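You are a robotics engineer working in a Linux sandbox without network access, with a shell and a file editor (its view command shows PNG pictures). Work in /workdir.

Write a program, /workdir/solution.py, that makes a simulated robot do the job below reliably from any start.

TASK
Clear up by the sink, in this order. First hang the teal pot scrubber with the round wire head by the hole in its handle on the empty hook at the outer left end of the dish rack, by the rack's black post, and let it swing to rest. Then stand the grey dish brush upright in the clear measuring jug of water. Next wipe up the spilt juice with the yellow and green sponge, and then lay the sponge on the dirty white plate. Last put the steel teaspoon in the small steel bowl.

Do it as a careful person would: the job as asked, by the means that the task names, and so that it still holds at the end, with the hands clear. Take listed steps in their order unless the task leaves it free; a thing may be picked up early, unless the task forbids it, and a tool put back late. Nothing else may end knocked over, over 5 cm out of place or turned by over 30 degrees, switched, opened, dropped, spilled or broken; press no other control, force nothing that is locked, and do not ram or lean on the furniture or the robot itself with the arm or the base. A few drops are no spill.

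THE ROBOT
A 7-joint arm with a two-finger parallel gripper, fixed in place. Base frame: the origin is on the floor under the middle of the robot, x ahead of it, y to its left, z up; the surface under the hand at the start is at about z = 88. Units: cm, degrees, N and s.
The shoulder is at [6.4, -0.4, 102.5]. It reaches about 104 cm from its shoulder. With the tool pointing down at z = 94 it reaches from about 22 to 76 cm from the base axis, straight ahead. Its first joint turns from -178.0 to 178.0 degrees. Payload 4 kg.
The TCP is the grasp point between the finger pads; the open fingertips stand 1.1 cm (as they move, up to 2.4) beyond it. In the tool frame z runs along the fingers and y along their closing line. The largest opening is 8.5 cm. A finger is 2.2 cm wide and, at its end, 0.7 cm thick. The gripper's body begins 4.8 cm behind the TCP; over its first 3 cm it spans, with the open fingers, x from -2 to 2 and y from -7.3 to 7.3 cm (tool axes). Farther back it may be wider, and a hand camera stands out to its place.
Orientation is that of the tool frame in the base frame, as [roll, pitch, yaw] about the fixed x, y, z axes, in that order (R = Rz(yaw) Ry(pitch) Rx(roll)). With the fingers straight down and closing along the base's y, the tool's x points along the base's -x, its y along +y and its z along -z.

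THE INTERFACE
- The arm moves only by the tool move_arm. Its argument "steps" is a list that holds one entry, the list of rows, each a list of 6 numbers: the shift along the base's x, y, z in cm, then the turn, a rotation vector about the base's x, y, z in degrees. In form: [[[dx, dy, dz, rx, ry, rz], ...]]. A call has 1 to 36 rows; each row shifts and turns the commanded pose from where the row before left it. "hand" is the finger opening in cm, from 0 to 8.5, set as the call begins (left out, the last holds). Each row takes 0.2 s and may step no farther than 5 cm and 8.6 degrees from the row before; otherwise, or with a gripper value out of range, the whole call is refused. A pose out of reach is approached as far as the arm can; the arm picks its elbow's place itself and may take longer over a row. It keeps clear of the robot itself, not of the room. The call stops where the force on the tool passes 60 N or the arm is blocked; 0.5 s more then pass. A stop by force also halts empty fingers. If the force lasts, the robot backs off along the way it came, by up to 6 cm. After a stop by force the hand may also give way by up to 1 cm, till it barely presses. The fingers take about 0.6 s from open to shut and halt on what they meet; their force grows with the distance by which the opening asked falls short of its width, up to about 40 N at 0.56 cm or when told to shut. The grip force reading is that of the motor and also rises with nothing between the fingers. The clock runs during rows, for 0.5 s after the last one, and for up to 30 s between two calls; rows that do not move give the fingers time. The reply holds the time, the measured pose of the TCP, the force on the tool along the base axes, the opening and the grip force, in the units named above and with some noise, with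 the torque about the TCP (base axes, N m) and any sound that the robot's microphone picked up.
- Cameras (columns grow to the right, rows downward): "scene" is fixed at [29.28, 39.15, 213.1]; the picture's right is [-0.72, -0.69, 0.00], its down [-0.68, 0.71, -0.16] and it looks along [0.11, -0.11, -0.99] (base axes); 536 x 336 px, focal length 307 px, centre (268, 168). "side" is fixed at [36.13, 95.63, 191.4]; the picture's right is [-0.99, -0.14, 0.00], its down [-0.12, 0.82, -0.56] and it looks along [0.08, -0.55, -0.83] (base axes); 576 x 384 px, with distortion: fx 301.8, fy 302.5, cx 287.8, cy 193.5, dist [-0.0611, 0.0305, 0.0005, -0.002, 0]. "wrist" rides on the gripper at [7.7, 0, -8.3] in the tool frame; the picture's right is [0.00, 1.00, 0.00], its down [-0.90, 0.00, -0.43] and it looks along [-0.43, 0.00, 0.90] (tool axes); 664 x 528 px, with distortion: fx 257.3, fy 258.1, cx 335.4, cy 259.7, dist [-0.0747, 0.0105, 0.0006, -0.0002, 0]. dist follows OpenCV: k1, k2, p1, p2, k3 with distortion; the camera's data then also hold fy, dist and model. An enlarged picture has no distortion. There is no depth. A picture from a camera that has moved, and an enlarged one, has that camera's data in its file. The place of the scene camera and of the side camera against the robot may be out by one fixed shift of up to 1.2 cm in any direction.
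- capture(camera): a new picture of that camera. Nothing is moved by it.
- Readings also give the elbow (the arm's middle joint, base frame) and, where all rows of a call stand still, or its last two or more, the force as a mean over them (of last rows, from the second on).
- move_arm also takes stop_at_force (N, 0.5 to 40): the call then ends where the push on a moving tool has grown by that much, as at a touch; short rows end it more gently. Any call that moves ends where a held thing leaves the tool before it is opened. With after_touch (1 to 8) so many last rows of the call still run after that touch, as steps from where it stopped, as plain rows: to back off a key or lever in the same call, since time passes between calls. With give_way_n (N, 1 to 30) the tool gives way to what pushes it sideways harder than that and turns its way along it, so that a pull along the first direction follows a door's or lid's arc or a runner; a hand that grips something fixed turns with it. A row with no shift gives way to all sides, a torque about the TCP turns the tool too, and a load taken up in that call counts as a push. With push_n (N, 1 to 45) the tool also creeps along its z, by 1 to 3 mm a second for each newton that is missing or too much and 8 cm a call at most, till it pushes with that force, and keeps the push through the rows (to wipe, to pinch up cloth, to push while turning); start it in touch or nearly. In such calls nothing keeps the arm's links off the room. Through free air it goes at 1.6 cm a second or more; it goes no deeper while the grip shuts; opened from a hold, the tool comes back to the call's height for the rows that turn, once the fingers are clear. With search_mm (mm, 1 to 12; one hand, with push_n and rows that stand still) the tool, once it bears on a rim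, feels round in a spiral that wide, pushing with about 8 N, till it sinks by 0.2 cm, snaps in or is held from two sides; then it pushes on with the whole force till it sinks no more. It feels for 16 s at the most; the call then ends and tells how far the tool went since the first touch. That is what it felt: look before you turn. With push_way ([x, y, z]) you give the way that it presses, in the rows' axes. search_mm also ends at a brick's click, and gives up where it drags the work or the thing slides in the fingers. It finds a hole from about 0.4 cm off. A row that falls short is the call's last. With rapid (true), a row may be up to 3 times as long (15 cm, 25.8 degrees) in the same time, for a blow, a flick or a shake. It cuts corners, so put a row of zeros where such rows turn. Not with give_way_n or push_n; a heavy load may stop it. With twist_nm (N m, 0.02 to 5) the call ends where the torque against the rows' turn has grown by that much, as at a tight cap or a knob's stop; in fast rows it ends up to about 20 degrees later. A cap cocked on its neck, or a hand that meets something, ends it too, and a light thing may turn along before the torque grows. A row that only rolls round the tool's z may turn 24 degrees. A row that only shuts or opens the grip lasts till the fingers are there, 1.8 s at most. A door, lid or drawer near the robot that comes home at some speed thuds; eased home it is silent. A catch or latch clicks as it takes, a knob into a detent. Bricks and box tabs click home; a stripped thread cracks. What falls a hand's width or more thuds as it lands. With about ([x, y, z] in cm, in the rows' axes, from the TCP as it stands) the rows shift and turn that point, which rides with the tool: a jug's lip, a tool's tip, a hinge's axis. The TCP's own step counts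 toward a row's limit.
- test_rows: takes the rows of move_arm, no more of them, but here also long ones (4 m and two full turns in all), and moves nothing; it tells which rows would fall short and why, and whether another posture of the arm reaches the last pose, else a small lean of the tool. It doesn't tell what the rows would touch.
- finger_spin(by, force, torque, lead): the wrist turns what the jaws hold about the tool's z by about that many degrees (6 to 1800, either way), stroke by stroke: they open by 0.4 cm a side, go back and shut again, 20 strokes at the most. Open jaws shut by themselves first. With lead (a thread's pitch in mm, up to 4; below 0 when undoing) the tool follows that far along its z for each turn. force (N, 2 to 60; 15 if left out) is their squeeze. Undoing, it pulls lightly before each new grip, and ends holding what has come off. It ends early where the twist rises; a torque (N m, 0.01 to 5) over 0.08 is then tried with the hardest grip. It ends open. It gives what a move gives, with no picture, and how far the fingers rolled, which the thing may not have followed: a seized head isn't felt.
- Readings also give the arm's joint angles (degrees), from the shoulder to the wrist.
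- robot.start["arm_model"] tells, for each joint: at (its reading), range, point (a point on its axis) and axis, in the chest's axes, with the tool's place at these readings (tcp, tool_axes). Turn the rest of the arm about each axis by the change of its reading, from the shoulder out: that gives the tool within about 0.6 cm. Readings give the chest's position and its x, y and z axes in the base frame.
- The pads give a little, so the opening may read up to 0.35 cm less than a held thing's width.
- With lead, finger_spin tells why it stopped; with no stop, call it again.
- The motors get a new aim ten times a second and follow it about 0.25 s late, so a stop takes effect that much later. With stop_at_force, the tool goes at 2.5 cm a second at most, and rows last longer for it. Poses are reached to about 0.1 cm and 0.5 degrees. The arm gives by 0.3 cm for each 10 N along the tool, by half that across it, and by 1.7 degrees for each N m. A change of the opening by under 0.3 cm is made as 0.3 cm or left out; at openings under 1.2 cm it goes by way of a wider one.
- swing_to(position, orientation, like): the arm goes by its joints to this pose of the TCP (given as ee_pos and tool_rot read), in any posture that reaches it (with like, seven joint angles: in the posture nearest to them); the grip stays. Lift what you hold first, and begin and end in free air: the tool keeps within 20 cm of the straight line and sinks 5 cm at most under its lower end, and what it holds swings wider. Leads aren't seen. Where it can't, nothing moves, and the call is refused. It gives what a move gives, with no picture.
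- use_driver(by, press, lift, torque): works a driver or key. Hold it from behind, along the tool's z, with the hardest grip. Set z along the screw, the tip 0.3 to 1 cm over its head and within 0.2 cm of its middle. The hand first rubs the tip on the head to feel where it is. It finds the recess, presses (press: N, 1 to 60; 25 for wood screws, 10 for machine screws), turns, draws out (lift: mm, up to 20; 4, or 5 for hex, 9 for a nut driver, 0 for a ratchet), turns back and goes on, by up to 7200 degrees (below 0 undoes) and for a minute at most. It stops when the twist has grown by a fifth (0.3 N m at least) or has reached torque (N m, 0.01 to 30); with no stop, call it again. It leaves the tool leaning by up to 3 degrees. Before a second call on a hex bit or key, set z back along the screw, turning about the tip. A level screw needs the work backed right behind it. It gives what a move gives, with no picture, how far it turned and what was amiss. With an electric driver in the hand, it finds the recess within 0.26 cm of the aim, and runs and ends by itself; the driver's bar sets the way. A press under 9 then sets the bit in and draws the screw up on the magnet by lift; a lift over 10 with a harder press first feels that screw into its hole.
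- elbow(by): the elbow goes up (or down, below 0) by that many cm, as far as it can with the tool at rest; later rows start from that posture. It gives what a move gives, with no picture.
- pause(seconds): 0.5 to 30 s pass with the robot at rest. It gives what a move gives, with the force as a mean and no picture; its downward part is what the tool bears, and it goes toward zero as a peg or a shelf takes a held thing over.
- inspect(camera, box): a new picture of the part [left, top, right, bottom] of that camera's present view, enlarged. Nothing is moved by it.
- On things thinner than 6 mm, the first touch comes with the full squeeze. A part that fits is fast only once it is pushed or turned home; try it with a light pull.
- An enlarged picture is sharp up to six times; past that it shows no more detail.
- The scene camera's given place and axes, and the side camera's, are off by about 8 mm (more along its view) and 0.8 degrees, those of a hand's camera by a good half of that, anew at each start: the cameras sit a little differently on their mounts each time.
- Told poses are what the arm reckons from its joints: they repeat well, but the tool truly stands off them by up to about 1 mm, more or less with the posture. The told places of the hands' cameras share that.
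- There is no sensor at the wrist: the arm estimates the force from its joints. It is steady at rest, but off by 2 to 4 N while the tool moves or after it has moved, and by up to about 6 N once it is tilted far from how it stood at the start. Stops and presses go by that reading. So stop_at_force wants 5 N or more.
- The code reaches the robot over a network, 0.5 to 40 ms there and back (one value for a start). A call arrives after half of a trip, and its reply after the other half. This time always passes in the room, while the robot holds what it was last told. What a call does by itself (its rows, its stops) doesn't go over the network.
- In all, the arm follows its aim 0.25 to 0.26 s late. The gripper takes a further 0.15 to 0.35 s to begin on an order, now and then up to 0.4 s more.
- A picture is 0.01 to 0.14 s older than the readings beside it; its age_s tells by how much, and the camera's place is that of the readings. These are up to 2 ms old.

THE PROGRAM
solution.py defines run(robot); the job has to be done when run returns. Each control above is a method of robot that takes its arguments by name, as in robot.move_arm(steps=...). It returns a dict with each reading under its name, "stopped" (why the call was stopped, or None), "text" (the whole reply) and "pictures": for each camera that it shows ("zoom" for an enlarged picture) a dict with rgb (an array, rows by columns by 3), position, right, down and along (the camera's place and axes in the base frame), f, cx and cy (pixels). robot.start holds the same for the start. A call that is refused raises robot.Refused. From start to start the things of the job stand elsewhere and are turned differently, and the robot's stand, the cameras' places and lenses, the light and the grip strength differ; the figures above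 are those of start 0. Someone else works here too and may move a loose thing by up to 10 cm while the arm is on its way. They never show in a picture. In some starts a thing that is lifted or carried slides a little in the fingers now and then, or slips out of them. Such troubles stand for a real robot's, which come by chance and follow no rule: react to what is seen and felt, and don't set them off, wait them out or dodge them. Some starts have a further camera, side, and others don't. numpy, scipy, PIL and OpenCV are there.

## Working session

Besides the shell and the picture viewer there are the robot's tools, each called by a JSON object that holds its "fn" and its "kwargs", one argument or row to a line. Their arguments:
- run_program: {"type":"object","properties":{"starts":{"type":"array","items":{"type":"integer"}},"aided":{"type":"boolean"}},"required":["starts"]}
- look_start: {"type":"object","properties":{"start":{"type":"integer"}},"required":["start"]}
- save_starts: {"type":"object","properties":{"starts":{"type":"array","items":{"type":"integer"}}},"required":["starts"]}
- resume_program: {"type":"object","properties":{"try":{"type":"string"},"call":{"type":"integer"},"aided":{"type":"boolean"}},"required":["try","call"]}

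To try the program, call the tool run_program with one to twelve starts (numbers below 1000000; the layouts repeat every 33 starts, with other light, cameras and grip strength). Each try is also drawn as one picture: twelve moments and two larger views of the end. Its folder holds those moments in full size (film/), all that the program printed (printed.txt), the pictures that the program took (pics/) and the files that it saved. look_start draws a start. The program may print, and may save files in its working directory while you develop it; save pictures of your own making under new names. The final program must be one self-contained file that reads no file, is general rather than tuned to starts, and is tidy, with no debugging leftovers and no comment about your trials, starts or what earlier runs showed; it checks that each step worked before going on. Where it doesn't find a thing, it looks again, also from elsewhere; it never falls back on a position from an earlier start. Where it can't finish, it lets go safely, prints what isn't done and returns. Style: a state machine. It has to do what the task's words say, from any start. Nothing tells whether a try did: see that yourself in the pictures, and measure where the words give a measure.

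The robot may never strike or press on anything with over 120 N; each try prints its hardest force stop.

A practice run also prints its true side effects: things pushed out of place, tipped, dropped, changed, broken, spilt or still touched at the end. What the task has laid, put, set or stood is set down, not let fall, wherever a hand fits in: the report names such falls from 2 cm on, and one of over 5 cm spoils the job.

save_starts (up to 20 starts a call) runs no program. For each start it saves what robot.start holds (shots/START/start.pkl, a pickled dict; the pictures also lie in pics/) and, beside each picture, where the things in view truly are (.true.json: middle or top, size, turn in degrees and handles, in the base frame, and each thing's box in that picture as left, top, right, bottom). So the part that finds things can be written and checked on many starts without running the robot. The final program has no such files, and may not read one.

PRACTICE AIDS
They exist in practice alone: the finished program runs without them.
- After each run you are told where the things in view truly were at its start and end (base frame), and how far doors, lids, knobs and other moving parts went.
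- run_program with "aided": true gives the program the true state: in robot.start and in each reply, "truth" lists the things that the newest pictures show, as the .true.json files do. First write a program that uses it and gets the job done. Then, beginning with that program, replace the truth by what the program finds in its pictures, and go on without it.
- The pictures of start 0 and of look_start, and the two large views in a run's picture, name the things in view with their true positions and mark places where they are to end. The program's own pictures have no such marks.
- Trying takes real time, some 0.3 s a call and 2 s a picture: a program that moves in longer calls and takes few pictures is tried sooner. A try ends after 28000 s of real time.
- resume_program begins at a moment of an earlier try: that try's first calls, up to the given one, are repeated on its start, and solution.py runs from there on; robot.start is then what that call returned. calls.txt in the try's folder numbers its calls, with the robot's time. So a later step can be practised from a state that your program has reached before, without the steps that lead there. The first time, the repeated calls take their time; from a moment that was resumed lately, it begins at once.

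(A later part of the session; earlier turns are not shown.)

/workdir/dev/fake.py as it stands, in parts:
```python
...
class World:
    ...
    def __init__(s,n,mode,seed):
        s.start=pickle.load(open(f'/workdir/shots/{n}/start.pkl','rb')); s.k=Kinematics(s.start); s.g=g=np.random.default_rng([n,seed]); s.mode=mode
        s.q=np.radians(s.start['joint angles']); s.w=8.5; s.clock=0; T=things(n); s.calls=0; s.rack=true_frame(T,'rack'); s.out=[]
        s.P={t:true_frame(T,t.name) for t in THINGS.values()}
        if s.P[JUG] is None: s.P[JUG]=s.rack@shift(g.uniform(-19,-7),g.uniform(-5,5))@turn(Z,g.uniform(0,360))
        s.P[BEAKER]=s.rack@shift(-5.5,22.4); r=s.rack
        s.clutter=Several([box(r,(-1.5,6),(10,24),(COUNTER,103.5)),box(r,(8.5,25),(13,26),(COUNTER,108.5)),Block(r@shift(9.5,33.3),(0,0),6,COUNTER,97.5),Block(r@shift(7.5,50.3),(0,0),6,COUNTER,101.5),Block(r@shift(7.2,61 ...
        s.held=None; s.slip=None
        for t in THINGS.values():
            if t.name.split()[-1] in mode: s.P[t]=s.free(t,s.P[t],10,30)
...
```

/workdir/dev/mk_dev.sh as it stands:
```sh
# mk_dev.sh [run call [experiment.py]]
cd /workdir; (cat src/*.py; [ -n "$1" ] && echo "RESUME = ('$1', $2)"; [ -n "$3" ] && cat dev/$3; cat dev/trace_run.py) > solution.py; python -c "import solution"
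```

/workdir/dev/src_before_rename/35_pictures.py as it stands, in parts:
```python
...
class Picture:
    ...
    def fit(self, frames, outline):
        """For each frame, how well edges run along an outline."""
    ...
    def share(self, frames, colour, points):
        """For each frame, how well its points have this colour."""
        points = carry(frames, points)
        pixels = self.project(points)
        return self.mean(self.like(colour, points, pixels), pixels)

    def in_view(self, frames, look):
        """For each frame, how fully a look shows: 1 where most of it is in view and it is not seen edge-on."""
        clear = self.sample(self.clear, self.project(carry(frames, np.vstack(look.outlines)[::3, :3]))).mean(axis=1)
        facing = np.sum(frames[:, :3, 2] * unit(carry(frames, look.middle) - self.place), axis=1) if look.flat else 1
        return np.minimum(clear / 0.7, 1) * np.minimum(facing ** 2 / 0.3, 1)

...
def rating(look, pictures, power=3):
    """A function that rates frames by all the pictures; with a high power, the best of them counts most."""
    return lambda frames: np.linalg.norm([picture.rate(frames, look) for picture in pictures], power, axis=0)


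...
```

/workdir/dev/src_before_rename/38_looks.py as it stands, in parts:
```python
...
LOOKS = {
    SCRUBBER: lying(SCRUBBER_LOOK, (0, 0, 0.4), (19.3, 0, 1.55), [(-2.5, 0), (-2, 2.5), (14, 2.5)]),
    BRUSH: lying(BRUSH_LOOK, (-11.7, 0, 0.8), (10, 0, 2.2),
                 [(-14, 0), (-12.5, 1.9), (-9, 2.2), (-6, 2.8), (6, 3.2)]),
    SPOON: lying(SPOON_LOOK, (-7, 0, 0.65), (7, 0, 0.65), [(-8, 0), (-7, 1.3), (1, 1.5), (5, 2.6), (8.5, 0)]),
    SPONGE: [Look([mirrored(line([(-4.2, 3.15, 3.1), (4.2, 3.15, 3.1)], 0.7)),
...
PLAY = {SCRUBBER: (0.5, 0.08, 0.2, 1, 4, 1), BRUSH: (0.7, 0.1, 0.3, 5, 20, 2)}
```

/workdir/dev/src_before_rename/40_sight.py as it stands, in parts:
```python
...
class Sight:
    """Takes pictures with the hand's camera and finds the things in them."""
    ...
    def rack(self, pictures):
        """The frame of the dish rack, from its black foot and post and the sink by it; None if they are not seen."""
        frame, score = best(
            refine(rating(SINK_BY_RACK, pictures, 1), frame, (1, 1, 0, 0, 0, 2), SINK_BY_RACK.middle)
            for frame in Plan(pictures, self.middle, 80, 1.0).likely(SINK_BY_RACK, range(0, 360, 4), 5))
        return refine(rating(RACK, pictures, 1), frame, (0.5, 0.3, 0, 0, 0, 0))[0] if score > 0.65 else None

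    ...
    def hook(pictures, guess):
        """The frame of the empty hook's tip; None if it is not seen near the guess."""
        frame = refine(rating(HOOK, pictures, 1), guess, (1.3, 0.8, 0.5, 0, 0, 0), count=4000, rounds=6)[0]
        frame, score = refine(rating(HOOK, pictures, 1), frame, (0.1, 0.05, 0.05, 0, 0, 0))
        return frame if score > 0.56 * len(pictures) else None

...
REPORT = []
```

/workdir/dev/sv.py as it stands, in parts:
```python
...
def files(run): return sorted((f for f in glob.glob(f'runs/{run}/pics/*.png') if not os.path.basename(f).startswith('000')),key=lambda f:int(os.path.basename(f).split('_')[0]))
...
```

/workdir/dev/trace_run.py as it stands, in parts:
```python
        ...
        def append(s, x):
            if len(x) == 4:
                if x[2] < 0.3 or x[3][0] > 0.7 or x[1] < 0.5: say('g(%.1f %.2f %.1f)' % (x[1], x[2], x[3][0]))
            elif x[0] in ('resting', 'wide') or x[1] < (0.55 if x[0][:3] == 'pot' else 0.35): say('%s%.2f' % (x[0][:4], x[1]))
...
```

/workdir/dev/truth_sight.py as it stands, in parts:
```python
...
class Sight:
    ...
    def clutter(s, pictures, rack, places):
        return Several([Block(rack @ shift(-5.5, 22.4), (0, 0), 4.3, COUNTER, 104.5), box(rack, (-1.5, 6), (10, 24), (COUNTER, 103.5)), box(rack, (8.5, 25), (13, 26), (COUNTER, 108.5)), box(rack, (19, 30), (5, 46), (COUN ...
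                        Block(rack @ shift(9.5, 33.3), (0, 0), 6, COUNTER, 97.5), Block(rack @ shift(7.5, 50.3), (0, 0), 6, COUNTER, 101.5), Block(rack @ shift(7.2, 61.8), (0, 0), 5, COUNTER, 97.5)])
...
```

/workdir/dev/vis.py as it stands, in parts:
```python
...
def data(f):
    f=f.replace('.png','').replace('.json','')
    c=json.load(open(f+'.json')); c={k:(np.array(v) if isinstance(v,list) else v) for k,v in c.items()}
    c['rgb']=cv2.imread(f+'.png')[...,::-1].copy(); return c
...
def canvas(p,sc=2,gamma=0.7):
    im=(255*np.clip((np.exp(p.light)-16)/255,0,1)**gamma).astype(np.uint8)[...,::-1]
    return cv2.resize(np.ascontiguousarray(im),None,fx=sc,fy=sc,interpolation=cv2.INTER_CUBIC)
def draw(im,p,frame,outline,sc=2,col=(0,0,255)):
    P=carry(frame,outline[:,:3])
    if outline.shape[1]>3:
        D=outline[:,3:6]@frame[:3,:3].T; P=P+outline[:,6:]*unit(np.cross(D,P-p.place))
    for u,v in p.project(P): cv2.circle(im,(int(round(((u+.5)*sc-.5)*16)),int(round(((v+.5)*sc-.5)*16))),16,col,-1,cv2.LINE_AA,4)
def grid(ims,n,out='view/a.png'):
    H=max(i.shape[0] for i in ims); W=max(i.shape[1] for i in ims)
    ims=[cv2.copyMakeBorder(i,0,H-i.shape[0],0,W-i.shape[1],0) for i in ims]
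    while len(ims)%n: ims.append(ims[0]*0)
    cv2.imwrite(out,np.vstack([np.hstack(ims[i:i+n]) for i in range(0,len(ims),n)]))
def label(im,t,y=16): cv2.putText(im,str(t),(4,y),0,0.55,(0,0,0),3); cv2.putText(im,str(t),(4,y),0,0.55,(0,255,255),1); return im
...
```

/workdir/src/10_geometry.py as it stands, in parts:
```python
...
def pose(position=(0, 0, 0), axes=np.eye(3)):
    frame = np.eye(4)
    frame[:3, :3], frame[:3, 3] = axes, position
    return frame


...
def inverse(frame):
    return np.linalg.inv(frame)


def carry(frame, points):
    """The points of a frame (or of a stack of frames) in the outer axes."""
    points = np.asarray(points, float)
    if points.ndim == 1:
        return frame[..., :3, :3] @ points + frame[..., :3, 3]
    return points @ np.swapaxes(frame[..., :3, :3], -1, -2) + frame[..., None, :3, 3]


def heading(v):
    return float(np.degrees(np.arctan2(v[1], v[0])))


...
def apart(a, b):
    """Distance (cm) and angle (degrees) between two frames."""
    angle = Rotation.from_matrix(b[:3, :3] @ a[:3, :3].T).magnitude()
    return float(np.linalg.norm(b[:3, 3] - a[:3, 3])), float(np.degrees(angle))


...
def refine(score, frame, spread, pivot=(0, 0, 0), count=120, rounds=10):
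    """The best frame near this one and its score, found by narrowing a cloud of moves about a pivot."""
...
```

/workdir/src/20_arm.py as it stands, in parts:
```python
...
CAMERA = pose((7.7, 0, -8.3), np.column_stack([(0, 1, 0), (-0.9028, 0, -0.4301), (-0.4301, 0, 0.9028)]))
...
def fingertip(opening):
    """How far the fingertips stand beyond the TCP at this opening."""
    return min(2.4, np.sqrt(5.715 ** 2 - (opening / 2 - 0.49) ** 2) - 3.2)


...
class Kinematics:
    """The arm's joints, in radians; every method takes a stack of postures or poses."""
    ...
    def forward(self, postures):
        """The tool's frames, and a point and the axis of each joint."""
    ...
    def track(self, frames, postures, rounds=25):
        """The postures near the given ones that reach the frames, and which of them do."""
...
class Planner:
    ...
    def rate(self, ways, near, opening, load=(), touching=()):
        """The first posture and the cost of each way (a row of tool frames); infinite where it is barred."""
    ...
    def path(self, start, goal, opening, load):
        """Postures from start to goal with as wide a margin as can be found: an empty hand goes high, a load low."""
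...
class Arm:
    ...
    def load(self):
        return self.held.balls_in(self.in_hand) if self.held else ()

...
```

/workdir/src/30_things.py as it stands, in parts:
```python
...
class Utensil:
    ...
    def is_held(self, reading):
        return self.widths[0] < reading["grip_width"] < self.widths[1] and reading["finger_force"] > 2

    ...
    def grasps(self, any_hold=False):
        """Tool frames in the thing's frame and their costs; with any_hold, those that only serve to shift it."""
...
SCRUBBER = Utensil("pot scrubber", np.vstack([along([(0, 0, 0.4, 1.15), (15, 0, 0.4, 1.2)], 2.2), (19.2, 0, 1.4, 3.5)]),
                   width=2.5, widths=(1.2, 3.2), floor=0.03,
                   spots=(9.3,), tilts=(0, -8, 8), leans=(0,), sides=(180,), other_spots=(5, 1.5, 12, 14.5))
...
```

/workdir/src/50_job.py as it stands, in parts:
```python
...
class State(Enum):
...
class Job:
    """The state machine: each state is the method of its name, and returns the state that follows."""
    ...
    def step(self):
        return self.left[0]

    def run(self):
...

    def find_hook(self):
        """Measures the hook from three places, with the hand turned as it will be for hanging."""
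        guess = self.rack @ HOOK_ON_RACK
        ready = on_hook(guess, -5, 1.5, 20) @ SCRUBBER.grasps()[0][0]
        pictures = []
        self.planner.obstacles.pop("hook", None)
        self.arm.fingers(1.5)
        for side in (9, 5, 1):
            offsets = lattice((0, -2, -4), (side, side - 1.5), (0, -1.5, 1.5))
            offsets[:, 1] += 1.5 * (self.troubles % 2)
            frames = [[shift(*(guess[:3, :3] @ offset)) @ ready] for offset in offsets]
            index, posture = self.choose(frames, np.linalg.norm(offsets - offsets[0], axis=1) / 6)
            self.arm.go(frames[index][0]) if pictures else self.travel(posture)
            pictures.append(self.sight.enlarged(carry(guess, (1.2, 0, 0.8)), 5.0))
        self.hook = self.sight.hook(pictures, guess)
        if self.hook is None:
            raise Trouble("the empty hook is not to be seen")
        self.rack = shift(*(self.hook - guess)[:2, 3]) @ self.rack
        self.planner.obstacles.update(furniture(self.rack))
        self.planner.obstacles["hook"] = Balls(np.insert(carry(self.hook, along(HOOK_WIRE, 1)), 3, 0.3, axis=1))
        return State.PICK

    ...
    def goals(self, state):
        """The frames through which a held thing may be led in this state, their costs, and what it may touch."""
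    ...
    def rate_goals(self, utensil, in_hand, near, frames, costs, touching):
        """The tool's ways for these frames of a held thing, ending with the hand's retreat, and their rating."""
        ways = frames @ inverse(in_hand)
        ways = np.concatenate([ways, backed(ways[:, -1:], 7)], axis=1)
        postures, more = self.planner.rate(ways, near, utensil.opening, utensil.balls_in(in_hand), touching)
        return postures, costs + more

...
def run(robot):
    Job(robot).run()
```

```bash
cd /workdir; cat dev/trace_run.py; cat dev/st.py; cat dev/ds.py | head -80; cat runs/048_start148/pics/044_wrist.json
```

```text
RESUME = globals().get('RESUME')
def run(robot):
    import time, json, sys
    log, known, now = [], {t['name']: t for t in robot.start.get('truth', [])}, {}
    trail = []
    NAMES = {'plate': 'lunch plate'}
    class Spy:
        Refused = robot.Refused; start = robot.start; calls = 0
        def __getattr__(s, name):
            def call(**k):
                Spy.calls += 1
                try: r = getattr(robot, name)(**k)
                except robot.Refused as e: trail.append(dict(call=Spy.calls, name=name, refused=str(e), like=k.get('like'))); raise
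                if 'joint angles' in r: trail.append(dict(call=Spy.calls, name=name, q=list(map(float, r['joint angles'])), like=k.get('like'), f=list(map(float, r['ft_force'])), stopped=r.get('stopped'), opening=float(r['grip_width']), held=job.arm.held and job.arm.held.name))
                if name in ('capture', 'inspect'):
                    now.clear(); now.update({t['name']: t for t in r.get('truth', [])}); known.update(now)
                    f = sys._getframe(2); st = []
                    while f: st.append(f.f_code.co_name); f = f.f_back
                    a = job.arm
                    log.append(dict(kind='zoom' if name == 'inspect' else 'wrist', stack=st[:5], step=job.step.words if job.left else '', truth=dict(now), known=dict(known), tool=a.tool.tolist(), opening=a.opening, held=a.held and a.held.name, in_hand=a.in_hand.tolist(), clock=r['clock'] if 'clock' in r else a.reading['clock'], places={k.name: None if v is None else v.tolist() for k, v in job.places.items()}, hook=None if job.hook is None else job.hook.tolist()))
                elif r.get('stopped') and 'as much as was asked' not in r['stopped']: say('STOPPED@%d(%s; %s %s q %s f %s)' % (Spy.calls, r['stopped'][:60], np.round(r['ee_pos']), np.round(r['tool_rot']), np.round(r['joint angles']), np.round(r['ft_force'])))
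                return r
            return call
    line = []
    def say(t): line.append(t)
    import pickle, io, os
    spy = Spy(); THINGS = {t.name: t for t in LOOKS}
    class P(pickle.Pickler):
        def persistent_id(s, o):
            if o is spy: return 'robot'
            if isinstance(o, type) and globals().get(o.__name__) is o: return 'type' + o.__name__
            if isinstance(o, (Utensil, Vessel)): return o.name
            if isinstance(o, Step): return 'step%d' % STEPS.index(o)
            if isinstance(o, Picture) and o is not job.sight.lens or getattr(o, '__name__', '') in ('g', 'held', 'badness', 'dropping', 'exp') or o is job.arm.reading or job.clutter and o is job.clutter.distance and o is not None: return 'none'
    class U(pickle.Unpickler):
        def persistent_load(s, i): return spy if i == 'robot' else None if i == 'none' else STEPS[int(i[4:])] if i[:4] == 'step' else globals()[i[4:]] if i[:4] == 'type' else THINGS[i]
    first = State.SURVEY
    if RESUME:
        job, name, known0 = U(__import__('gzip').open('/workdir/runs/%s/state_%d.pkl' % RESUME)).load(); first = State[name.upper()]; job.arm.reading = robot.start; Spy.calls = RESUME[1]; known.update(known0)
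        for o in (job, job.sight, job.arm):
            for k in [k for k in vars(o) if hasattr(type(o), k)]: delattr(o, k)
        job.survey = lambda: first
        if job.arm.held: job.planner.risk = job.clutter.risk(tuple(job.planner.obstacles.values()))
    else: job = Job(spy)
    job.sight.lens.light = job.sight.lens.edges = None
    def keep(name):
        if name in ('pick', 'hang', 'stand', 'wipe', 'lay', 'put', 'shift', 'recover', 'check') and not RESUME:
            with __import__('gzip').open('state_%d.pkl' % Spy.calls, 'wb', 1) as f: P(f).dump((job, name, known))
    if 'EXPERIMENT' in globals(): EXPERIMENT(job, known, say)
    def flush():
        if line: print(' '.join(line)); line.clear()
    for st in State:
        name = st.name.lower()
        if hasattr(job, name):
            def wrap_(f, name=name):
                def g():
                    say('%s@%d' % (name.upper(), Spy.calls)); keep(name)
                    try: return f()
                    except Exception: flush(); raise
                return g
            setattr(job, name, wrap_(getattr(job, name)))
    class Report(list):
        def append(s, x):
            if len(x) == 4:
                if x[2] < 0.3 or x[3][0] > 0.7 or x[1] < 0.5: say('g(%.1f %.2f %.1f)' % (x[1], x[2], x[3][0]))
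            elif x[0] in ('resting', 'wide') or x[1] < (0.55 if x[0][:3] == 'pot' else 0.35): say('%s%.2f' % (x[0][:4], x[1]))
    globals()['REPORT'] = Report()
    def error(thing, frame):
        t = known.get(NAMES.get(thing.name, thing.name))
        if t is None: return ''
        c = carry(frame, {SCRUBBER: (10.65, 0, 0), JUG: (1.4, 0, 0)}.get(thing, (0, 0, 0)))
        e = np.linalg.norm(c[:2] - t['centre'][:2]); a = wrap(heading(frame[:3, 0]) - t['yaw'] - 90 * (thing is SCRUBBER)) if thing in (SCRUBBER, BRUSH, SPOON, JUG) else 0
        return '%s!%.1f,%.0f' % (thing.name.split()[-1], e, a) if e > 1.0 or abs(a) > 6 else ''
    for name in ('search', 'locate'):
        def wrap2(f):
            def g(thing, *a):
                frame = f(thing, *a); t = thing.name.split()[-1] + '?' if frame is None else error(thing, frame)
                if t: say(t)
                return frame
            return g
        setattr(job.sight, name, wrap2(getattr(job.sight, name)))
    hold = job.sight.hold
    def held(u, h):
        n = hold(u, h); d, a = apart(inverse(h), inverse(n))
        if d > 0.8 or a > 6: say('slid(%.1f,%.0f)' % (d, a))
        return n
    job.sight.hold = held
    t = time.process_time()
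    try: job.run()
    finally:
        b = known.get('dish brush')
        if b: say('tilt %s' % b.get('tilt'))
        say('clock %.0f cpu %.0f' % (job.arm.reading['clock'], time.process_time() - t)); flush(); json.dump(log, open('log2.json', 'w')); json.dump(trail, open('trail.json', 'w'))
# load a pickled job offline
from ds import *
import gzip
class Dummy:
    class Refused(Exception): pass
def load(run,call):
    TH={t.name:t for t in LOOKS}
    class U(pickle.Unpickler):
        def persistent_load(s,i): return Dummy if i=='robot' else None if i=='none' else STEPS[int(i[4:])] if i[:4]=='step' else globals()[i[4:]] if i[:4]=='type' else TH[i]
    job,name,known=U(gzip.open(f'runs/{run}/state_{call}.pkl')).load()
    for o in (job,job.sight):
        for k in [k for k in vars(o) if hasattr(type(o),k)]: delattr(o,k)
    set_posture(job,job.home)
    return job,name,known
def set_posture(job,q,opening=8.5):
    T=job.arm.kinematics.forward(q[None])[0][0]
    job.arm.reading={'ee_pos':T[:3,3],'tool_rot':Rotation.from_matrix(T[:3,:3]).as_euler('xyz',degrees=True),'joint angles':np.degrees(q),'grip_width':opening}
from vis import *
def entries(run):
    L=json.load(open(glob.glob(f'runs/{run}/log*.json')[0]))
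    fs=sorted(f for f in glob.glob(f'runs/{run}/pics/*.png') if not os.path.basename(f).startswith('000'))
    fs.sort(key=lambda f:int(os.path.basename(f).split('_')[0]))
    fs=fs[len(fs)-len(L):]
    for l,f in zip(L,fs): l['file']=f; l['run']=run; l['call']=int(os.path.basename(f).split('_')[0])
    return L
RUNS=sorted(os.path.basename(os.path.dirname(f)) for f in glob.glob('runs/*/log.json'))
PADS_=PADS.outlines[0]
_M={}
def mounting(run):
    if os.path.exists('dev/mount.pkl') and not _M: _M.update(pickle.load(open('dev/mount.pkl','rb')))
    s=int(run.split('start')[1]) if isinstance(run,str) else run
    if s not in _M:
        p=Picture(data(f'runs/{run}/pics/000_wrist') if isinstance(run,str) else shot(s),CAMERA)
        sc=lambda rows: p.fit(p.frame@shifts(rows)@inverse(CAMERA),PADS_)
        L=lattice(np.arange(-1.2,1.21,.1),np.arange(-1.2,1.21,.1),np.arange(-1.8,1.81,.15))
        _M[s]=inverse(p.tool)@p.frame@inverse(inverse(p.frame)@refine(lambda F:p.fit(F,PADS_),p.frame@shift(*L[np.argmax(sc(L))])@inverse(CAMERA),(.06,.06,.06,0,0,0))[0]@CAMERA); pickle.dump(_M,open('dev/mount.pkl','wb'))
    return _M[s]
NAMES={'pot scrubber':'pot scrubber','dish brush':'dish brush','sponge':'sponge','teaspoon':'teaspoon','measuring jug':'measuring jug','plate':'lunch plate','steel bowl':'steel bowl'}
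def true_frame(T,name):
    fr=lambda t,d=0,yaw=0: shift(*t['centre'][:2],COUNTER)@turn(Z,t['yaw']+yaw)@shift(d)
    if name=='rack':
        if 'can opener hook' in T:
            h=T['can opener hook']; return shift(*h['top'][:2],COUNTER)@turn(Z,h['yaw']+90)@shift(-16,-0.8)
        return fr(T['steel bowl'],0,90)@shift(-11.5,12.2) if 'steel bowl' in T else None
    t=T.get(NAMES[name])
    if t is None: return None
    if name=='sponge':
        cs=np.array(t['corners'])[:,:2]; L=max([cs[1]-cs[0],cs[2]-cs[1]],key=np.linalg.norm); return shift(*t['centre'][:2],COUNTER)@turn(Z,heading(L))
    if name=='pot scrubber': return fr(t,-10.65,90)
    return fr(t,-1.4 if name=='measuring jug' else 0)
def rectify(p,F,xs,ys,z,res,gamma=0.8,step=1,vertical=False):
    x=np.arange(*xs,res); y=np.arange(ys[1],ys[0],-res); XX,YY=np.meshgrid(x,y)
    zz=np.interp(XX,*z) if isinstance(z,tuple) else XX*0+z
    P=np.dstack([XX,zz,YY]) if vertical else np.dstack([XX,YY,zz])
    im=p.sample(canvas(p,1,gamma),p.project(carry(F,P)))
    for a in range(int(xs[0]),int(xs[1])+1):
        u=int((a-xs[0])/res)
        if a%step==0:
            cv2.putText(im,str(a),(u-5,10),0,.35,(0,0,255))
            for b in range(int(ys[0]),int(ys[1])+1):
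                if b%step==0: v=int((ys[1]-b)/res); cv2.circle(im,(u,v),1,(0,0,255),-1); cv2.putText(im,str(b),(0,v+3),0,.35,(0,0,255))
    return im
np.set_printoptions(precision=2,suppress=True,linewidth=200)
import time
THINGS=dict(scrubber=SCRUBBER,brush=BRUSH,sponge=SPONGE,spoon=SPOON,jug=JUG,plate=PLATE,bowl=BOWL)
BYNAME={t.name:t for t in THINGS.values()}
class FakeArm:
    opening=8.5
    load=property(lambda s: s.held.balls_in(s.in_hand) if s.held else ())
def sight_of(run):
    s=int(run.split('start')[1]); S=Sight.__new__(Sight); S.mounting=mounting(run); S.counter=S.worktop=None; S.arm=FakeArm(); S.arm.held=None
    sc=json.load(open(f'runs/{run}/pics/000_scene.json')); p,d=np.array(sc['position']),np.array(sc['along']); S.middle=p+d*(COUNTER-p[2])/d[2]
    L=entries(run); S.develop(data(L[0]['file'])); return S,L
def pic(S,l,past=True):
    S.arm.held=BYNAME.get(l['held']); S.arm.in_hand=np.array(l['in_hand']); S.arm.opening=l['opening']; S.arm.tool=np.array(l['tool'])
    return S.develop(data(l['file']),.5 if l['kind']=='zoom' else 1.,past)
def err(F,T,sym=360):
    if T is None or F is None: return None
    d=inverse(T)@F; a=(heading(d[:3,0])+sym/2)%sym-sym/2 if sym else 0
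    return np.r_[d[:2,3],a]
SYM={SPONGE:180,PLATE:0,BOWL:0}
UT={'hang':SCRUBBER,'stan':BRUSH,'wipe':SPONGE,'lay ':SPONGE,'put ':SPOON}; VE={'stan':JUG,'lay ':PLATE,'put ':BOWL}
{"position": [36.47, 8.88, 104.53], "right": [-1.0, 0.0073, 0.0033], "down": [0.008, 0.9022, 0.4312], "along": [0.0002, 0.4312, -0.9023], "f": 257.3, "cx": 335.4, "cy": 259.7, "fy": 258.1, "dist": [-0.0747, 0.0105, 0.0006, -0.0002, 0], "model": "radial", "age_s": 0.025}
```

View /workdir/runs/048_start158/film.png

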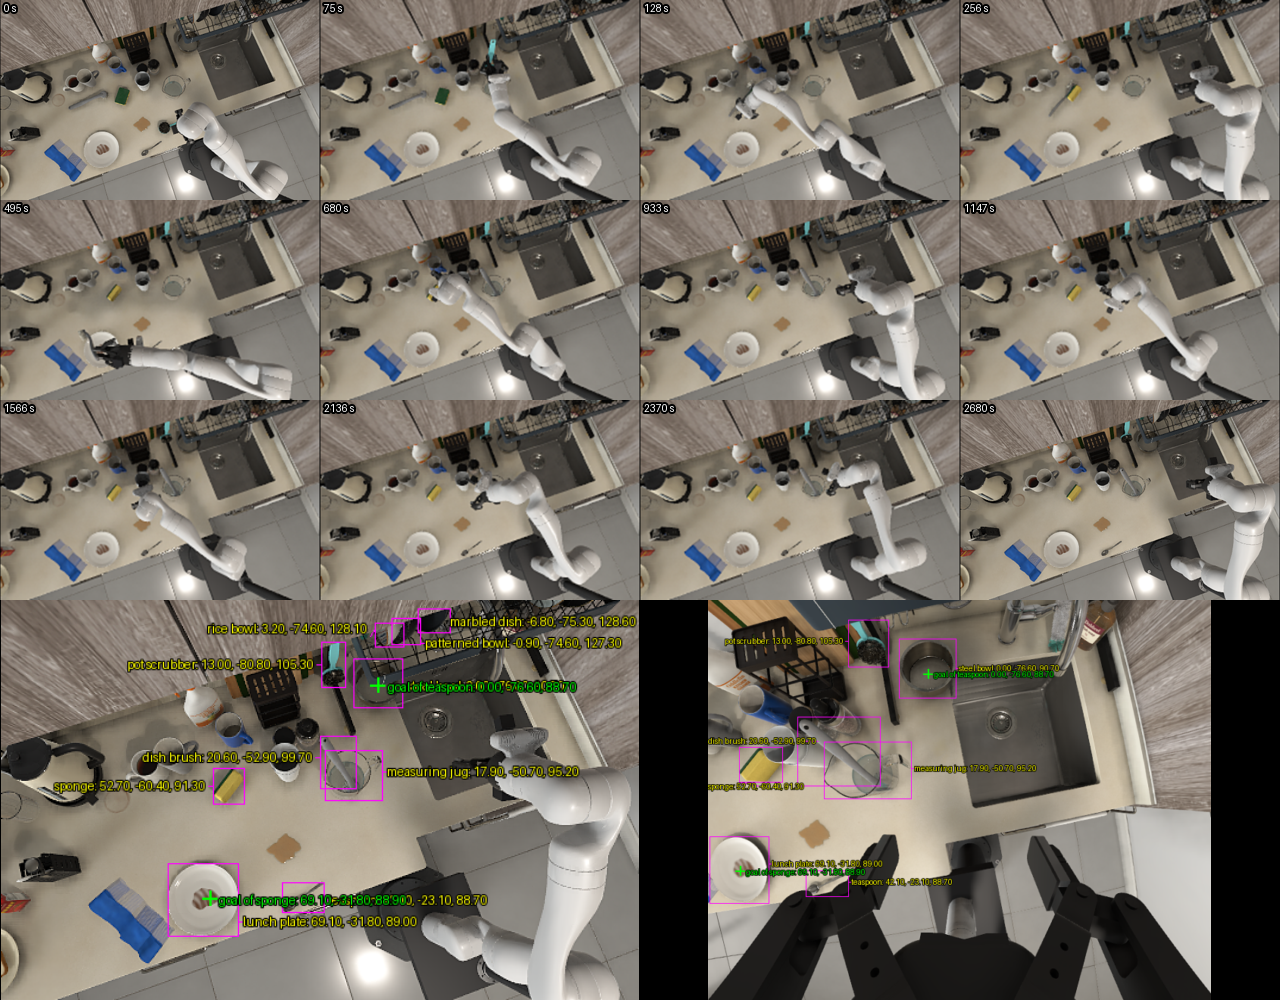

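```bash
cd /workdir; sh dev/mk_dev.sh; sed -n 55,150p runs/048_start158/calls.txt | tr '\n' ';'; ls runs/048_start158/film; ls runs/048_start158/pics | grep png | head -60 | tr '\n' ' '
```

```text
55 92.9 s move_arm;56 94.6 s move_arm;57 95.8 s pause;58 95.8 s capture;59 97.1 s pause;60 97.1 s capture;61 98.5 s pause;62 98.5 s capture;63 101.1 s swing_to;64 103.2 s swing_to;65 105.6 s swing_to;66 108.0 s swing_to;67 109.8 s swing_to;68 111.4 s swing_to;69 112.5 s move_arm;70 112.5 s capture;71 114.1 s move_arm;72 116.6 s move_arm;73 118.9 s move_arm;74 118.9 s capture;75 120.9 s move_arm;76 121.9 s pause;77 123.7 s move_arm;78 123.7 s capture;79 126.7 s swing_to;80 128.0 s move_arm;81 129.5 s pause;82 131.1 s swing_to;83 131.1 s capture;84 131.6 s inspect;85 131.7 s inspect;86 131.8 s inspect;87 134.0 s swing_to;88 135.6 s swing_to;89 137.0 s swing_to;90 137.0 s capture;91 137.3 s inspect;92 137.4 s inspect;93 137.5 s inspect;94 139.9 s swing_to;95 142.3 s swing_to;96 144.4 s swing_to;97 146.4 s swing_to;98 148.3 s swing_to;99 149.9 s swing_to;100 149.9 s capture;101 150.8 s inspect;102 150.9 s inspect;103 151.1 s inspect;104 153.2 s swing_to;105 154.8 s swing_to;106 154.8 s capture;107 155.7 s inspect;108 155.8 s inspect;109 155.9 s inspect;110 158.2 s swing_to;111 160.2 s swing_to;112 162.4 s swing_to;113 162.4 s capture;114 163.4 s inspect;115 163.5 s inspect;116 163.6 s inspect;117 165.8 s swing_to;118 167.9 s swing_to;119 170.2 s swing_to;120 171.8 s swing_to;121 171.8 s capture;122 175.3 s swing_to;123 177.1 s swing_to;124 179.2 s swing_to;125 181.5 s swing_to;126 184.1 s swing_to;127 185.5 s swing_to;128 185.5 s capture;129 186.5 s inspect;130 186.6 s inspect;131 186.7 s inspect;132 188.5 s swing_to;133 189.8 s swing_to;134 189.8 s capture;135 190.8 s inspect;136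 190.9 s inspect;137 191.0 s inspect;138 193.1 s swing_to;139 194.9 s swing_to;140 194.9 s capture;141 196.0 s inspect;142 196.1 s inspect;143 196.2 s inspect;144 198.8 s swing_to;145 201.1 s swing_to;146 201.1 s capture;147 202.2 s inspect;148 202.2 s inspect;149 204.4 s swing_to;150 206.2 s swing_to;00_0s.png
01_75s.png
02_128s.png
03_256s.png
04_495s.png
05_680s.png
06_933s.png
07_1147s.png
08_1566s.png
09_2136s.png
10_2370s.png
11_2680s.png
000_scene.png 000_side.png 000_wrist.png 007_wrist.png 011_wrist.png 015_wrist.png 025_zoom.png 027_zoom.png 029_zoom.png 039_wrist.png 044_wrist.png 049_wrist.png 052_wrist.png 054_wrist.png 057_wrist.png 059_wrist.png 061_wrist.png 073_wrist.png 075_wrist.png 077_wrist.png 087_wrist.png 092_wrist.png 097_wrist.png 1001_wrist.png 1002_zoom.png 1005_wrist.png 1006_zoom.png 1009_wrist.png 1013_wrist.png 1014_zoom.png 1015_zoom.png 1016_zoom.png 1021_wrist.png 1028_wrist.png 1029_zoom.png 1034_wrist.png 1037_wrist.png 1038_zoom.png 1039_zoom.png 103_wrist.png 1040_zoom.png 1042_wrist.png 1043_zoom.png 1044_zoom.png 1049_wrist.png 104_zoom.png 1050_zoom.png 1054_wrist.png 1055_zoom.png 1057_wrist.png 1058_zoom.png 1059_zoom.png 105_zoom.png 1064_wrist.png 1065_zoom.png 1068_wrist.png 106_zoom.png 1070_wrist.png 1074_wrist.png 1075_zoom.png 
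```

{"fn": "run_program", "kwargs": {
  "starts": [148],
  "aided": true
}}

```text
start 148: the program ran to its end; ended at 272 s after 166 calls; force stops 0; side effects: none; picture: runs/049_start148/film.png
truly, at the start (base frame, cm): pot scrubber middle [36.5, 17.9, 89.4], turned 0.0 degrees; can opener hook top [86.0, 8.0, 116.7], turned -90.0 degrees; dish brush middle [62.5, 47.2, 90.0], turned 1.0 degrees; sponge middle [55.0, 39.5, 89.6]; lunch plate middle [33.4, 63.5, 89.0], turned -154.0 degrees; teaspoon middle [27.1, 29.8, 88.7], turned -103.0 degrees; steel bowl middle [81.5, -5.0, 90.7], turned -90.0 degrees
truly, at the end (base frame, cm): pot scrubber middle [85.7, 8.0, 105.3], turned 85.0 degrees; can opener hook top [86.0, 8.0, 116.7], turned -90.0 degrees; dish brush middle [52.4, 2.2, 99.8], turned -128.0 degrees; sponge middle [33.5, 63.5, 90.2]; lunch plate middle [33.4, 63.5, 89.0], turned -154.0 degrees; teaspoon middle [82.3, -1.1, 92.0], turned -111.0 degrees; steel bowl middle [81.5, -4.3, 90.7], turned -87.0 degrees; measuring jug middle [51.7, -1.0, 95.2], turned -51.0 degrees; rice bowl middle [79.6, -1.9, 128.1], turned -66.0 degrees; patterned bowl middle [79.6, -5.9, 127.3], turned 94.0 degrees; marbled dish middle [80.3, -11.8, 128.6], turned 96.0 degrees; ribbed glass middle [84.4, -20.0, 130.3], turned -90.0 degrees; salt spoon middle [72.1, 20.7, 97.6], turned -115.0 degrees
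truly, parts that move: cutlery drawer slides from 0 (shut) to 420 (open) mm: 0 at the start, 0 to 0 on the way, 0 at the end; utensil drawer slides from 0 (shut) to 420 (open) mm: 0 at the start, 0 to 0 on the way, 0 at the end; tea drawer slides from 0 (shut) to 420 (open) mm: 0 at the start, 0 to 0 on the way, 0 at the end; tap spout turns from 0 (shut) to 35 (open) degrees: 0 at the start, 0 to 0 on the way, 0 at the end
SURVEY@0 FIND_HOOK@12 PICK@22 HANG@37 CHECK@54 PICK@60 STAND@75 CHECK@96 rest0.62 PICK@99 WIPE@110 CHECK@121 LAY@123 CHECK@132 rest0.88 PICK@135 g(1.0 0.29 0.2) PUT@147 CHECK@160 rest0.44 PARK@163 tilt 59 clock 272 cpu 28
```

```bash
cd /workdir; cat dev/vis.py | head -40; ls shots | tr '\n' ' '; cat runs/048_start148/pics/021_zoom.json
```

```text
import sys,glob,json,pickle,os
sys.path.insert(0,'/workdir/dev')
os.chdir('/workdir')
_src=''.join(open(f).read() for f in sorted(glob.glob('src/*.py')))
exec(compile(_src,'all','exec'),globals())
def data(f):
    f=f.replace('.png','').replace('.json','')
    c=json.load(open(f+'.json')); c={k:(np.array(v) if isinstance(v,list) else v) for k,v in c.items()}
    c['rgb']=cv2.imread(f+'.png')[...,::-1].copy(); return c
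def shot(s): return data(glob.glob(f'shots/{s}/pics/*wrist.png')[0])
def canvas(p,sc=2,gamma=0.7):
    im=(255*np.clip((np.exp(p.light)-16)/255,0,1)**gamma).astype(np.uint8)[...,::-1]
    return cv2.resize(np.ascontiguousarray(im),None,fx=sc,fy=sc,interpolation=cv2.INTER_CUBIC)
def draw(im,p,frame,outline,sc=2,col=(0,0,255)):
    P=carry(frame,outline[:,:3])
    if outline.shape[1]>3:
        D=outline[:,3:6]@frame[:3,:3].T; P=P+outline[:,6:]*unit(np.cross(D,P-p.place))
    for u,v in p.project(P): cv2.circle(im,(int(round(((u+.5)*sc-.5)*16)),int(round(((v+.5)*sc-.5)*16))),16,col,-1,cv2.LINE_AA,4)
def grid(ims,n,out='view/a.png'):
    H=max(i.shape[0] for i in ims); W=max(i.shape[1] for i in ims)
    ims=[cv2.copyMakeBorder(i,0,H-i.shape[0],0,W-i.shape[1],0) for i in ims]
    while len(ims)%n: ims.append(ims[0]*0)
    cv2.imwrite(out,np.vstack([np.hstack(ims[i:i+n]) for i in range(0,len(ims),n)]))
def label(im,t,y=16): cv2.putText(im,str(t),(4,y),0,0.55,(0,0,0),3); cv2.putText(im,str(t),(4,y),0,0.55,(0,255,255),1); return im
def shifts(rows):
    F=np.tile(np.eye(4),(len(rows),1,1)); F[:,:3,3]=rows[:,:3]; return F
0 1 10 11 12 13 14 15 16 17 18 19 2 20 21 22 23 24 25 26 27 28 29 3 30 31 32 4 5 6 7 8 9 {"position": [69.42, 15.43, 122.29], "right": [-0.0083, -1.0, 0.0025], "down": [-0.7165, 0.0043, -0.6976], "along": [0.6976, -0.0075, -0.7165], "f": 631.3, "cx": -11.8, "cy": 687.4, "age_s": 0.029}
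```

{"fn": "save_starts", "kwargs": {
  "starts": [148,158]
}}

```text
shots/148: start.pkl, pics/000_scene.true.json, pics/000_wrist.true.json, pics/000_side.true.json
shots/158: start.pkl, pics/000_scene.true.json, pics/000_wrist.true.json, pics/000_side.true.json
```

```bash
cd /workdir/dev; cat > replay.py <<'EOF'
# replay.py run : the job on the recorded pictures of a run, with a kinematic arm, until they run out
from ds import *
class Over(Exception): pass
class Replay:
    class Refused(Exception): pass
    def __init__(s,run,widths={}):
        n=int(run.split('start')[1]); s.start=pickle.load(open(f'shots/{n}/start.pkl','rb')); s.k=Kinematics(s.start)
        s.start['pictures']['wrist']=data(f'runs/{run}/pics/000_wrist')
        s.files=sorted((f for f in glob.glob(f'runs/{run}/pics/*.png') if not os.path.basename(f).startswith('000_')),key=lambda f:int(os.path.basename(f).split('_')[0]))
        s.q=np.radians(s.start['joint angles']); s.w=8.5; s.calls=0
    tool=property(lambda s:s.k.forward(s.q[None])[0][0])
    def rd(s,stopped=None):
        F=s.tool; s.calls+=1
        return {'ee_pos':F[:3,3],'tool_rot':Rotation.from_matrix(F[:3,:3]).as_euler('xyz',degrees=True),'joint angles':np.degrees(s.q),'grip_width':s.w,'finger_force':30,'stopped':stopped,'clock':0}
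    def pause(s,seconds): return s.rd()
    def move_arm(s,steps,hand=None,stop_at_force=None):
        u=s.job.step.utensil
        if hand is not None: s.w=u.width-.1 if hand==0 else hand
        F=s.tool
        for r in steps[0]:
            F=pose(F[:3,3]+r[:3],Rotation.from_rotvec(r[3:],degrees=True).as_matrix()@F[:3,:3]); s.q=s.k.track(F[None],s.q[None])[0][0]
        return s.rd('as much as was asked' if stop_at_force==5 else None)
    def swing_to(s,position,orientation,like): s.q=np.radians(like); return s.rd()
    def nxt(s,kind):
        if not s.files: raise Over
        f=s.files.pop(0); d=data(f); s.calls+=1
        T=pose(d['position'],np.column_stack([d['right'],d['down'],d['along']]))@inverse(CAMERA)
        print(s.calls,os.path.basename(f),kind,np.round(apart(T,s.tool),1))
        return {'pictures':{kind:d}}
    def capture(s,camera): return s.nxt('wrist')
    def inspect(s,camera,box): return s.nxt('zoom')
def replay(run,states):
    R=Replay(run); R.job=job=Job(R)
    for st in states: print(st,getattr(job,st)())
    return job
EOF
cat > t70.py <<'EOF'
from replay import *
job=replay('048_start148',['survey','find_hook','pick'])
print('rack',job.rack[:3,3],heading(job.rack[:3,0]),'hook',job.hook[:3,3])
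for t,f in job.places.items(): print(t.name,None if f is None else (f[:3,3],round(heading(f[:3,0]))))
print(job.arm.in_hand, inverse(SCRUBBER.grasps()[0][0]))
print(job.rate_goals(SCRUBBER,job.arm.in_hand,job.arm.posture,*job.goals(State.HANG))[1])
print(job.rate_goals(SCRUBBER,inverse(SCRUBBER.grasps()[0][0]),job.arm.posture,*job.goals(State.HANG))[1])
print(job.clutter.open.sum())
EOF
export OMP_NUM_THREADS=1 OPENBLAS_NUM_THREADS=1; python t70.py
```

```text
6 007_wrist.png wrist [0.1 0.2]
8 011_wrist.png wrist [0.1 0.4]
10 013_wrist.png wrist [0.  0.3]
survey State.FIND_HOOK
16 021_zoom.png zoom [0.1 0.3]
18 023_zoom.png zoom [0.1 0.3]
20 025_zoom.png zoom [0.1 0.4]
find_hook State.PICK
27 035_wrist.png wrist [0.  0.1]
31 040_wrist.png wrist [0.1 0.3]
35 044_wrist.png wrist [0.1 0.3]
pick State.HANG
rack [69.97  7.21 88.  ] -0.3813414536371442 hook [ 84.78   7.91 117.18]
pot scrubber (array([36.46,  7.2 , 88.  ]), 90)
dish brush (array([62.3 , 47.01, 88.  ]), 1)
teaspoon (array([27.04, 29.72, 88.  ]), -102)
sponge (array([54.82, 39.25, 88.  ]), 176)
measuring jug (array([50.76,  0.28, 88.  ]), -53)
plate (array([33.25, 63.23, 88.  ]), 30)
beaker (array([64.47, 29.44, 88.  ]), 176)
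steel bowl (array([81.36, -5.1 , 88.  ]), 133)
[[-0.19  0.01  0.98  2.52]
 [-0.01  1.   -0.02  0.23]
 [-0.98 -0.01 -0.19 11.92]
 [ 0.    0.    0.    1.  ]] [[-1.   -0.   -0.    9.3 ]
 [-0.    1.    0.    0.  ]
 [-0.   -0.   -1.    2.43]
 [ 0.    0.    0.    1.  ]]
[inf inf inf inf inf inf inf inf inf]
[ inf 2.11  inf 2.76 2.18  inf 2.38 2.19 3.18]
3569.0
```

```bash
cd /workdir/dev; grep -n "REPORT" ../src/*.py; cat > t71.py <<'EOF'
from replay import *
import vis
vis.REPORT=REPORT=[]
pics=[]
old=Sight.hold
def hold(s,u,h):
    o=s.picture
    def picture(**k): p=o(**k); pics.append((p,h)); return p
    s.picture=picture
    return old(s,u,h)
Sight.hold=hold
job=replay('048_start148',['survey','find_hook','pick'])
print(REPORT)
p,h=pics[0]; pads=Z*(fingertip(2.4)-1)
ims=[]
for look in LOOKS[SCRUBBER]:
    look=look.alone
    F,sc=refine(rating(look,[p]),p.tool@h,PLAY[SCRUBBER],carry(inverse(h),pads),500,14)
    print(sc,[p.fit(F[None],o) for o in look.outlines],[p.share(F[None],c,P) for c,P in look.colours],p.in_view(F[None],look),apart(F,p.tool@h))
    im=canvas(p,1.0,1); [draw(im,p,F,o,1) for o in look.outlines]; ims.append(im)
F=p.tool@job.arm.in_hand
for look in LOOKS[SCRUBBER]:
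    look=replace(look.alone,flat=False)
    print(p.rate(F[None],look),[p.fit(F[None],o) for o in look.outlines],[p.share(F[None],c,P) for c,P in look.colours],p.in_view(F[None],look))
    im=canvas(p,1.0,1); [draw(im,p,F,o,1) for o in look.outlines]; ims.append(im)
grid([cv2.resize(i[60:460,180:480],None,fx=1.3,fy=1.3) for i in ims],4)
EOF
export OMP_NUM_THREADS=1 OPENBLAS_NUM_THREADS=1; python t71.py | tail -8
```

```text
../src/40_sight.py:179:        REPORT.append((thing.name, seen, score, apart(found, frame)))
../src/40_sight.py:232:        REPORT.append((utensil.name, score))
../src/40_sight.py:237:            REPORT.append(('wide', more))
../src/40_sight.py:245:        REPORT.append(('hanging', score))
../src/40_sight.py:256:        REPORT.append(('resting', score))
../src/40_sight.py:258:REPORT = []
31 040_wrist.png wrist [0.1 0.3]
35 044_wrist.png wrist [0.1 0.3]
pick State.HANG
[('pot scrubber', np.float64(1.0), 0.1539956480264664, (0.9856155207652301, 3.7320464858954985)), ('pot scrubber', 0.1426166146993637), ('wide', 0.40078142285346985)]
0.1426166146993637 [array([0.28], dtype=float32), array([0.04], dtype=float32)] [array([0.77], dtype=float32)] [1.] (1.1624139980129928, 4.364078967823097)
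0.13204303364681813 [array([0.45], dtype=float32), array([0.03], dtype=float32)] [array([0.76], dtype=float32)] [0.95] (3.153352176836041, 16.75775357482012)
[0.4] [array([0.33], dtype=float32), array([0.54], dtype=float32)] [array([0.81], dtype=float32)] [1.]
[0.27] [array([0.37], dtype=float32), array([0.4], dtype=float32)] [array([0.77], dtype=float32)] [0.89]
```

View /workdir/view/a.png

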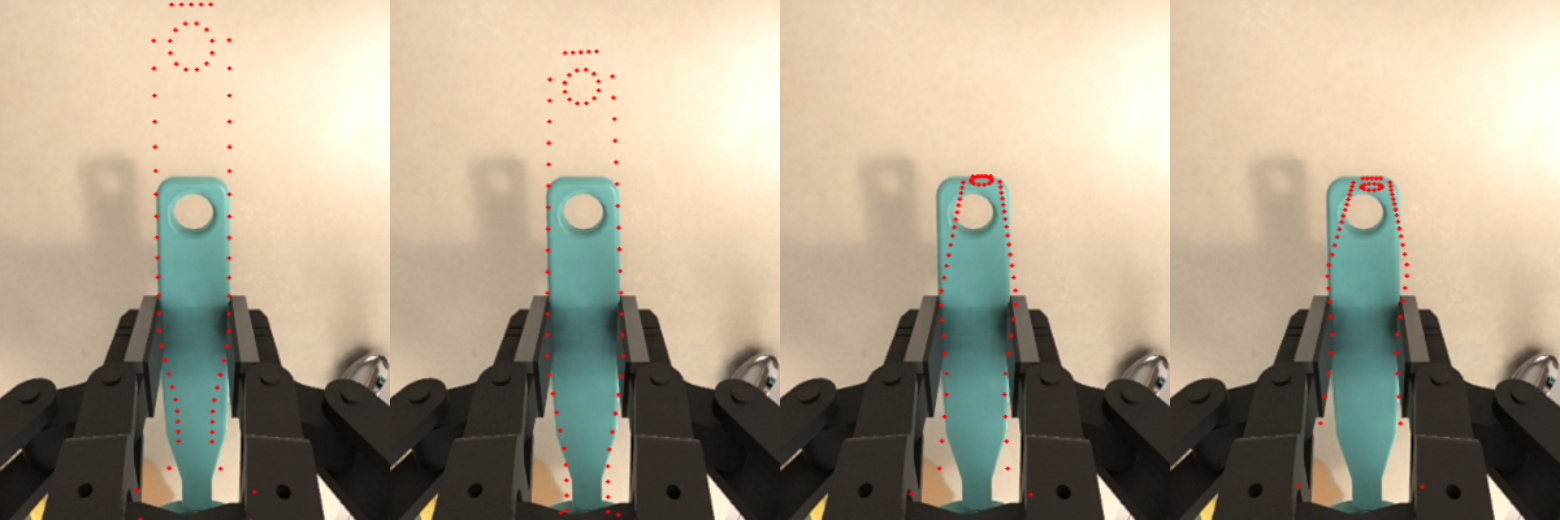

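```bash
cd /workdir/dev; cat > w.py <<'EOF'
# w.py scale cols run first last [kind]: pictures of any run by their file number
from ds import *
sc,cols,run,a,b=float(sys.argv[1]),int(sys.argv[2]),sys.argv[3],int(sys.argv[4]),int(sys.argv[5]); kind=sys.argv[6] if len(sys.argv)>6 else ''
n=lambda f:int(os.path.basename(f).split('_')[0])
fs=sorted((f for f in glob.glob(f'runs/{run}/pics/*{kind}.png') if a<=n(f)<=b),key=n)
grid([label(cv2.resize(cv2.imread(f),None,fx=sc,fy=sc,interpolation=cv2.INTER_AREA),os.path.basename(f)) for f in fs],cols)
EOF
python w.py 0.75 3 048_start158 85 125 wrist
```

```text
(no output)
```

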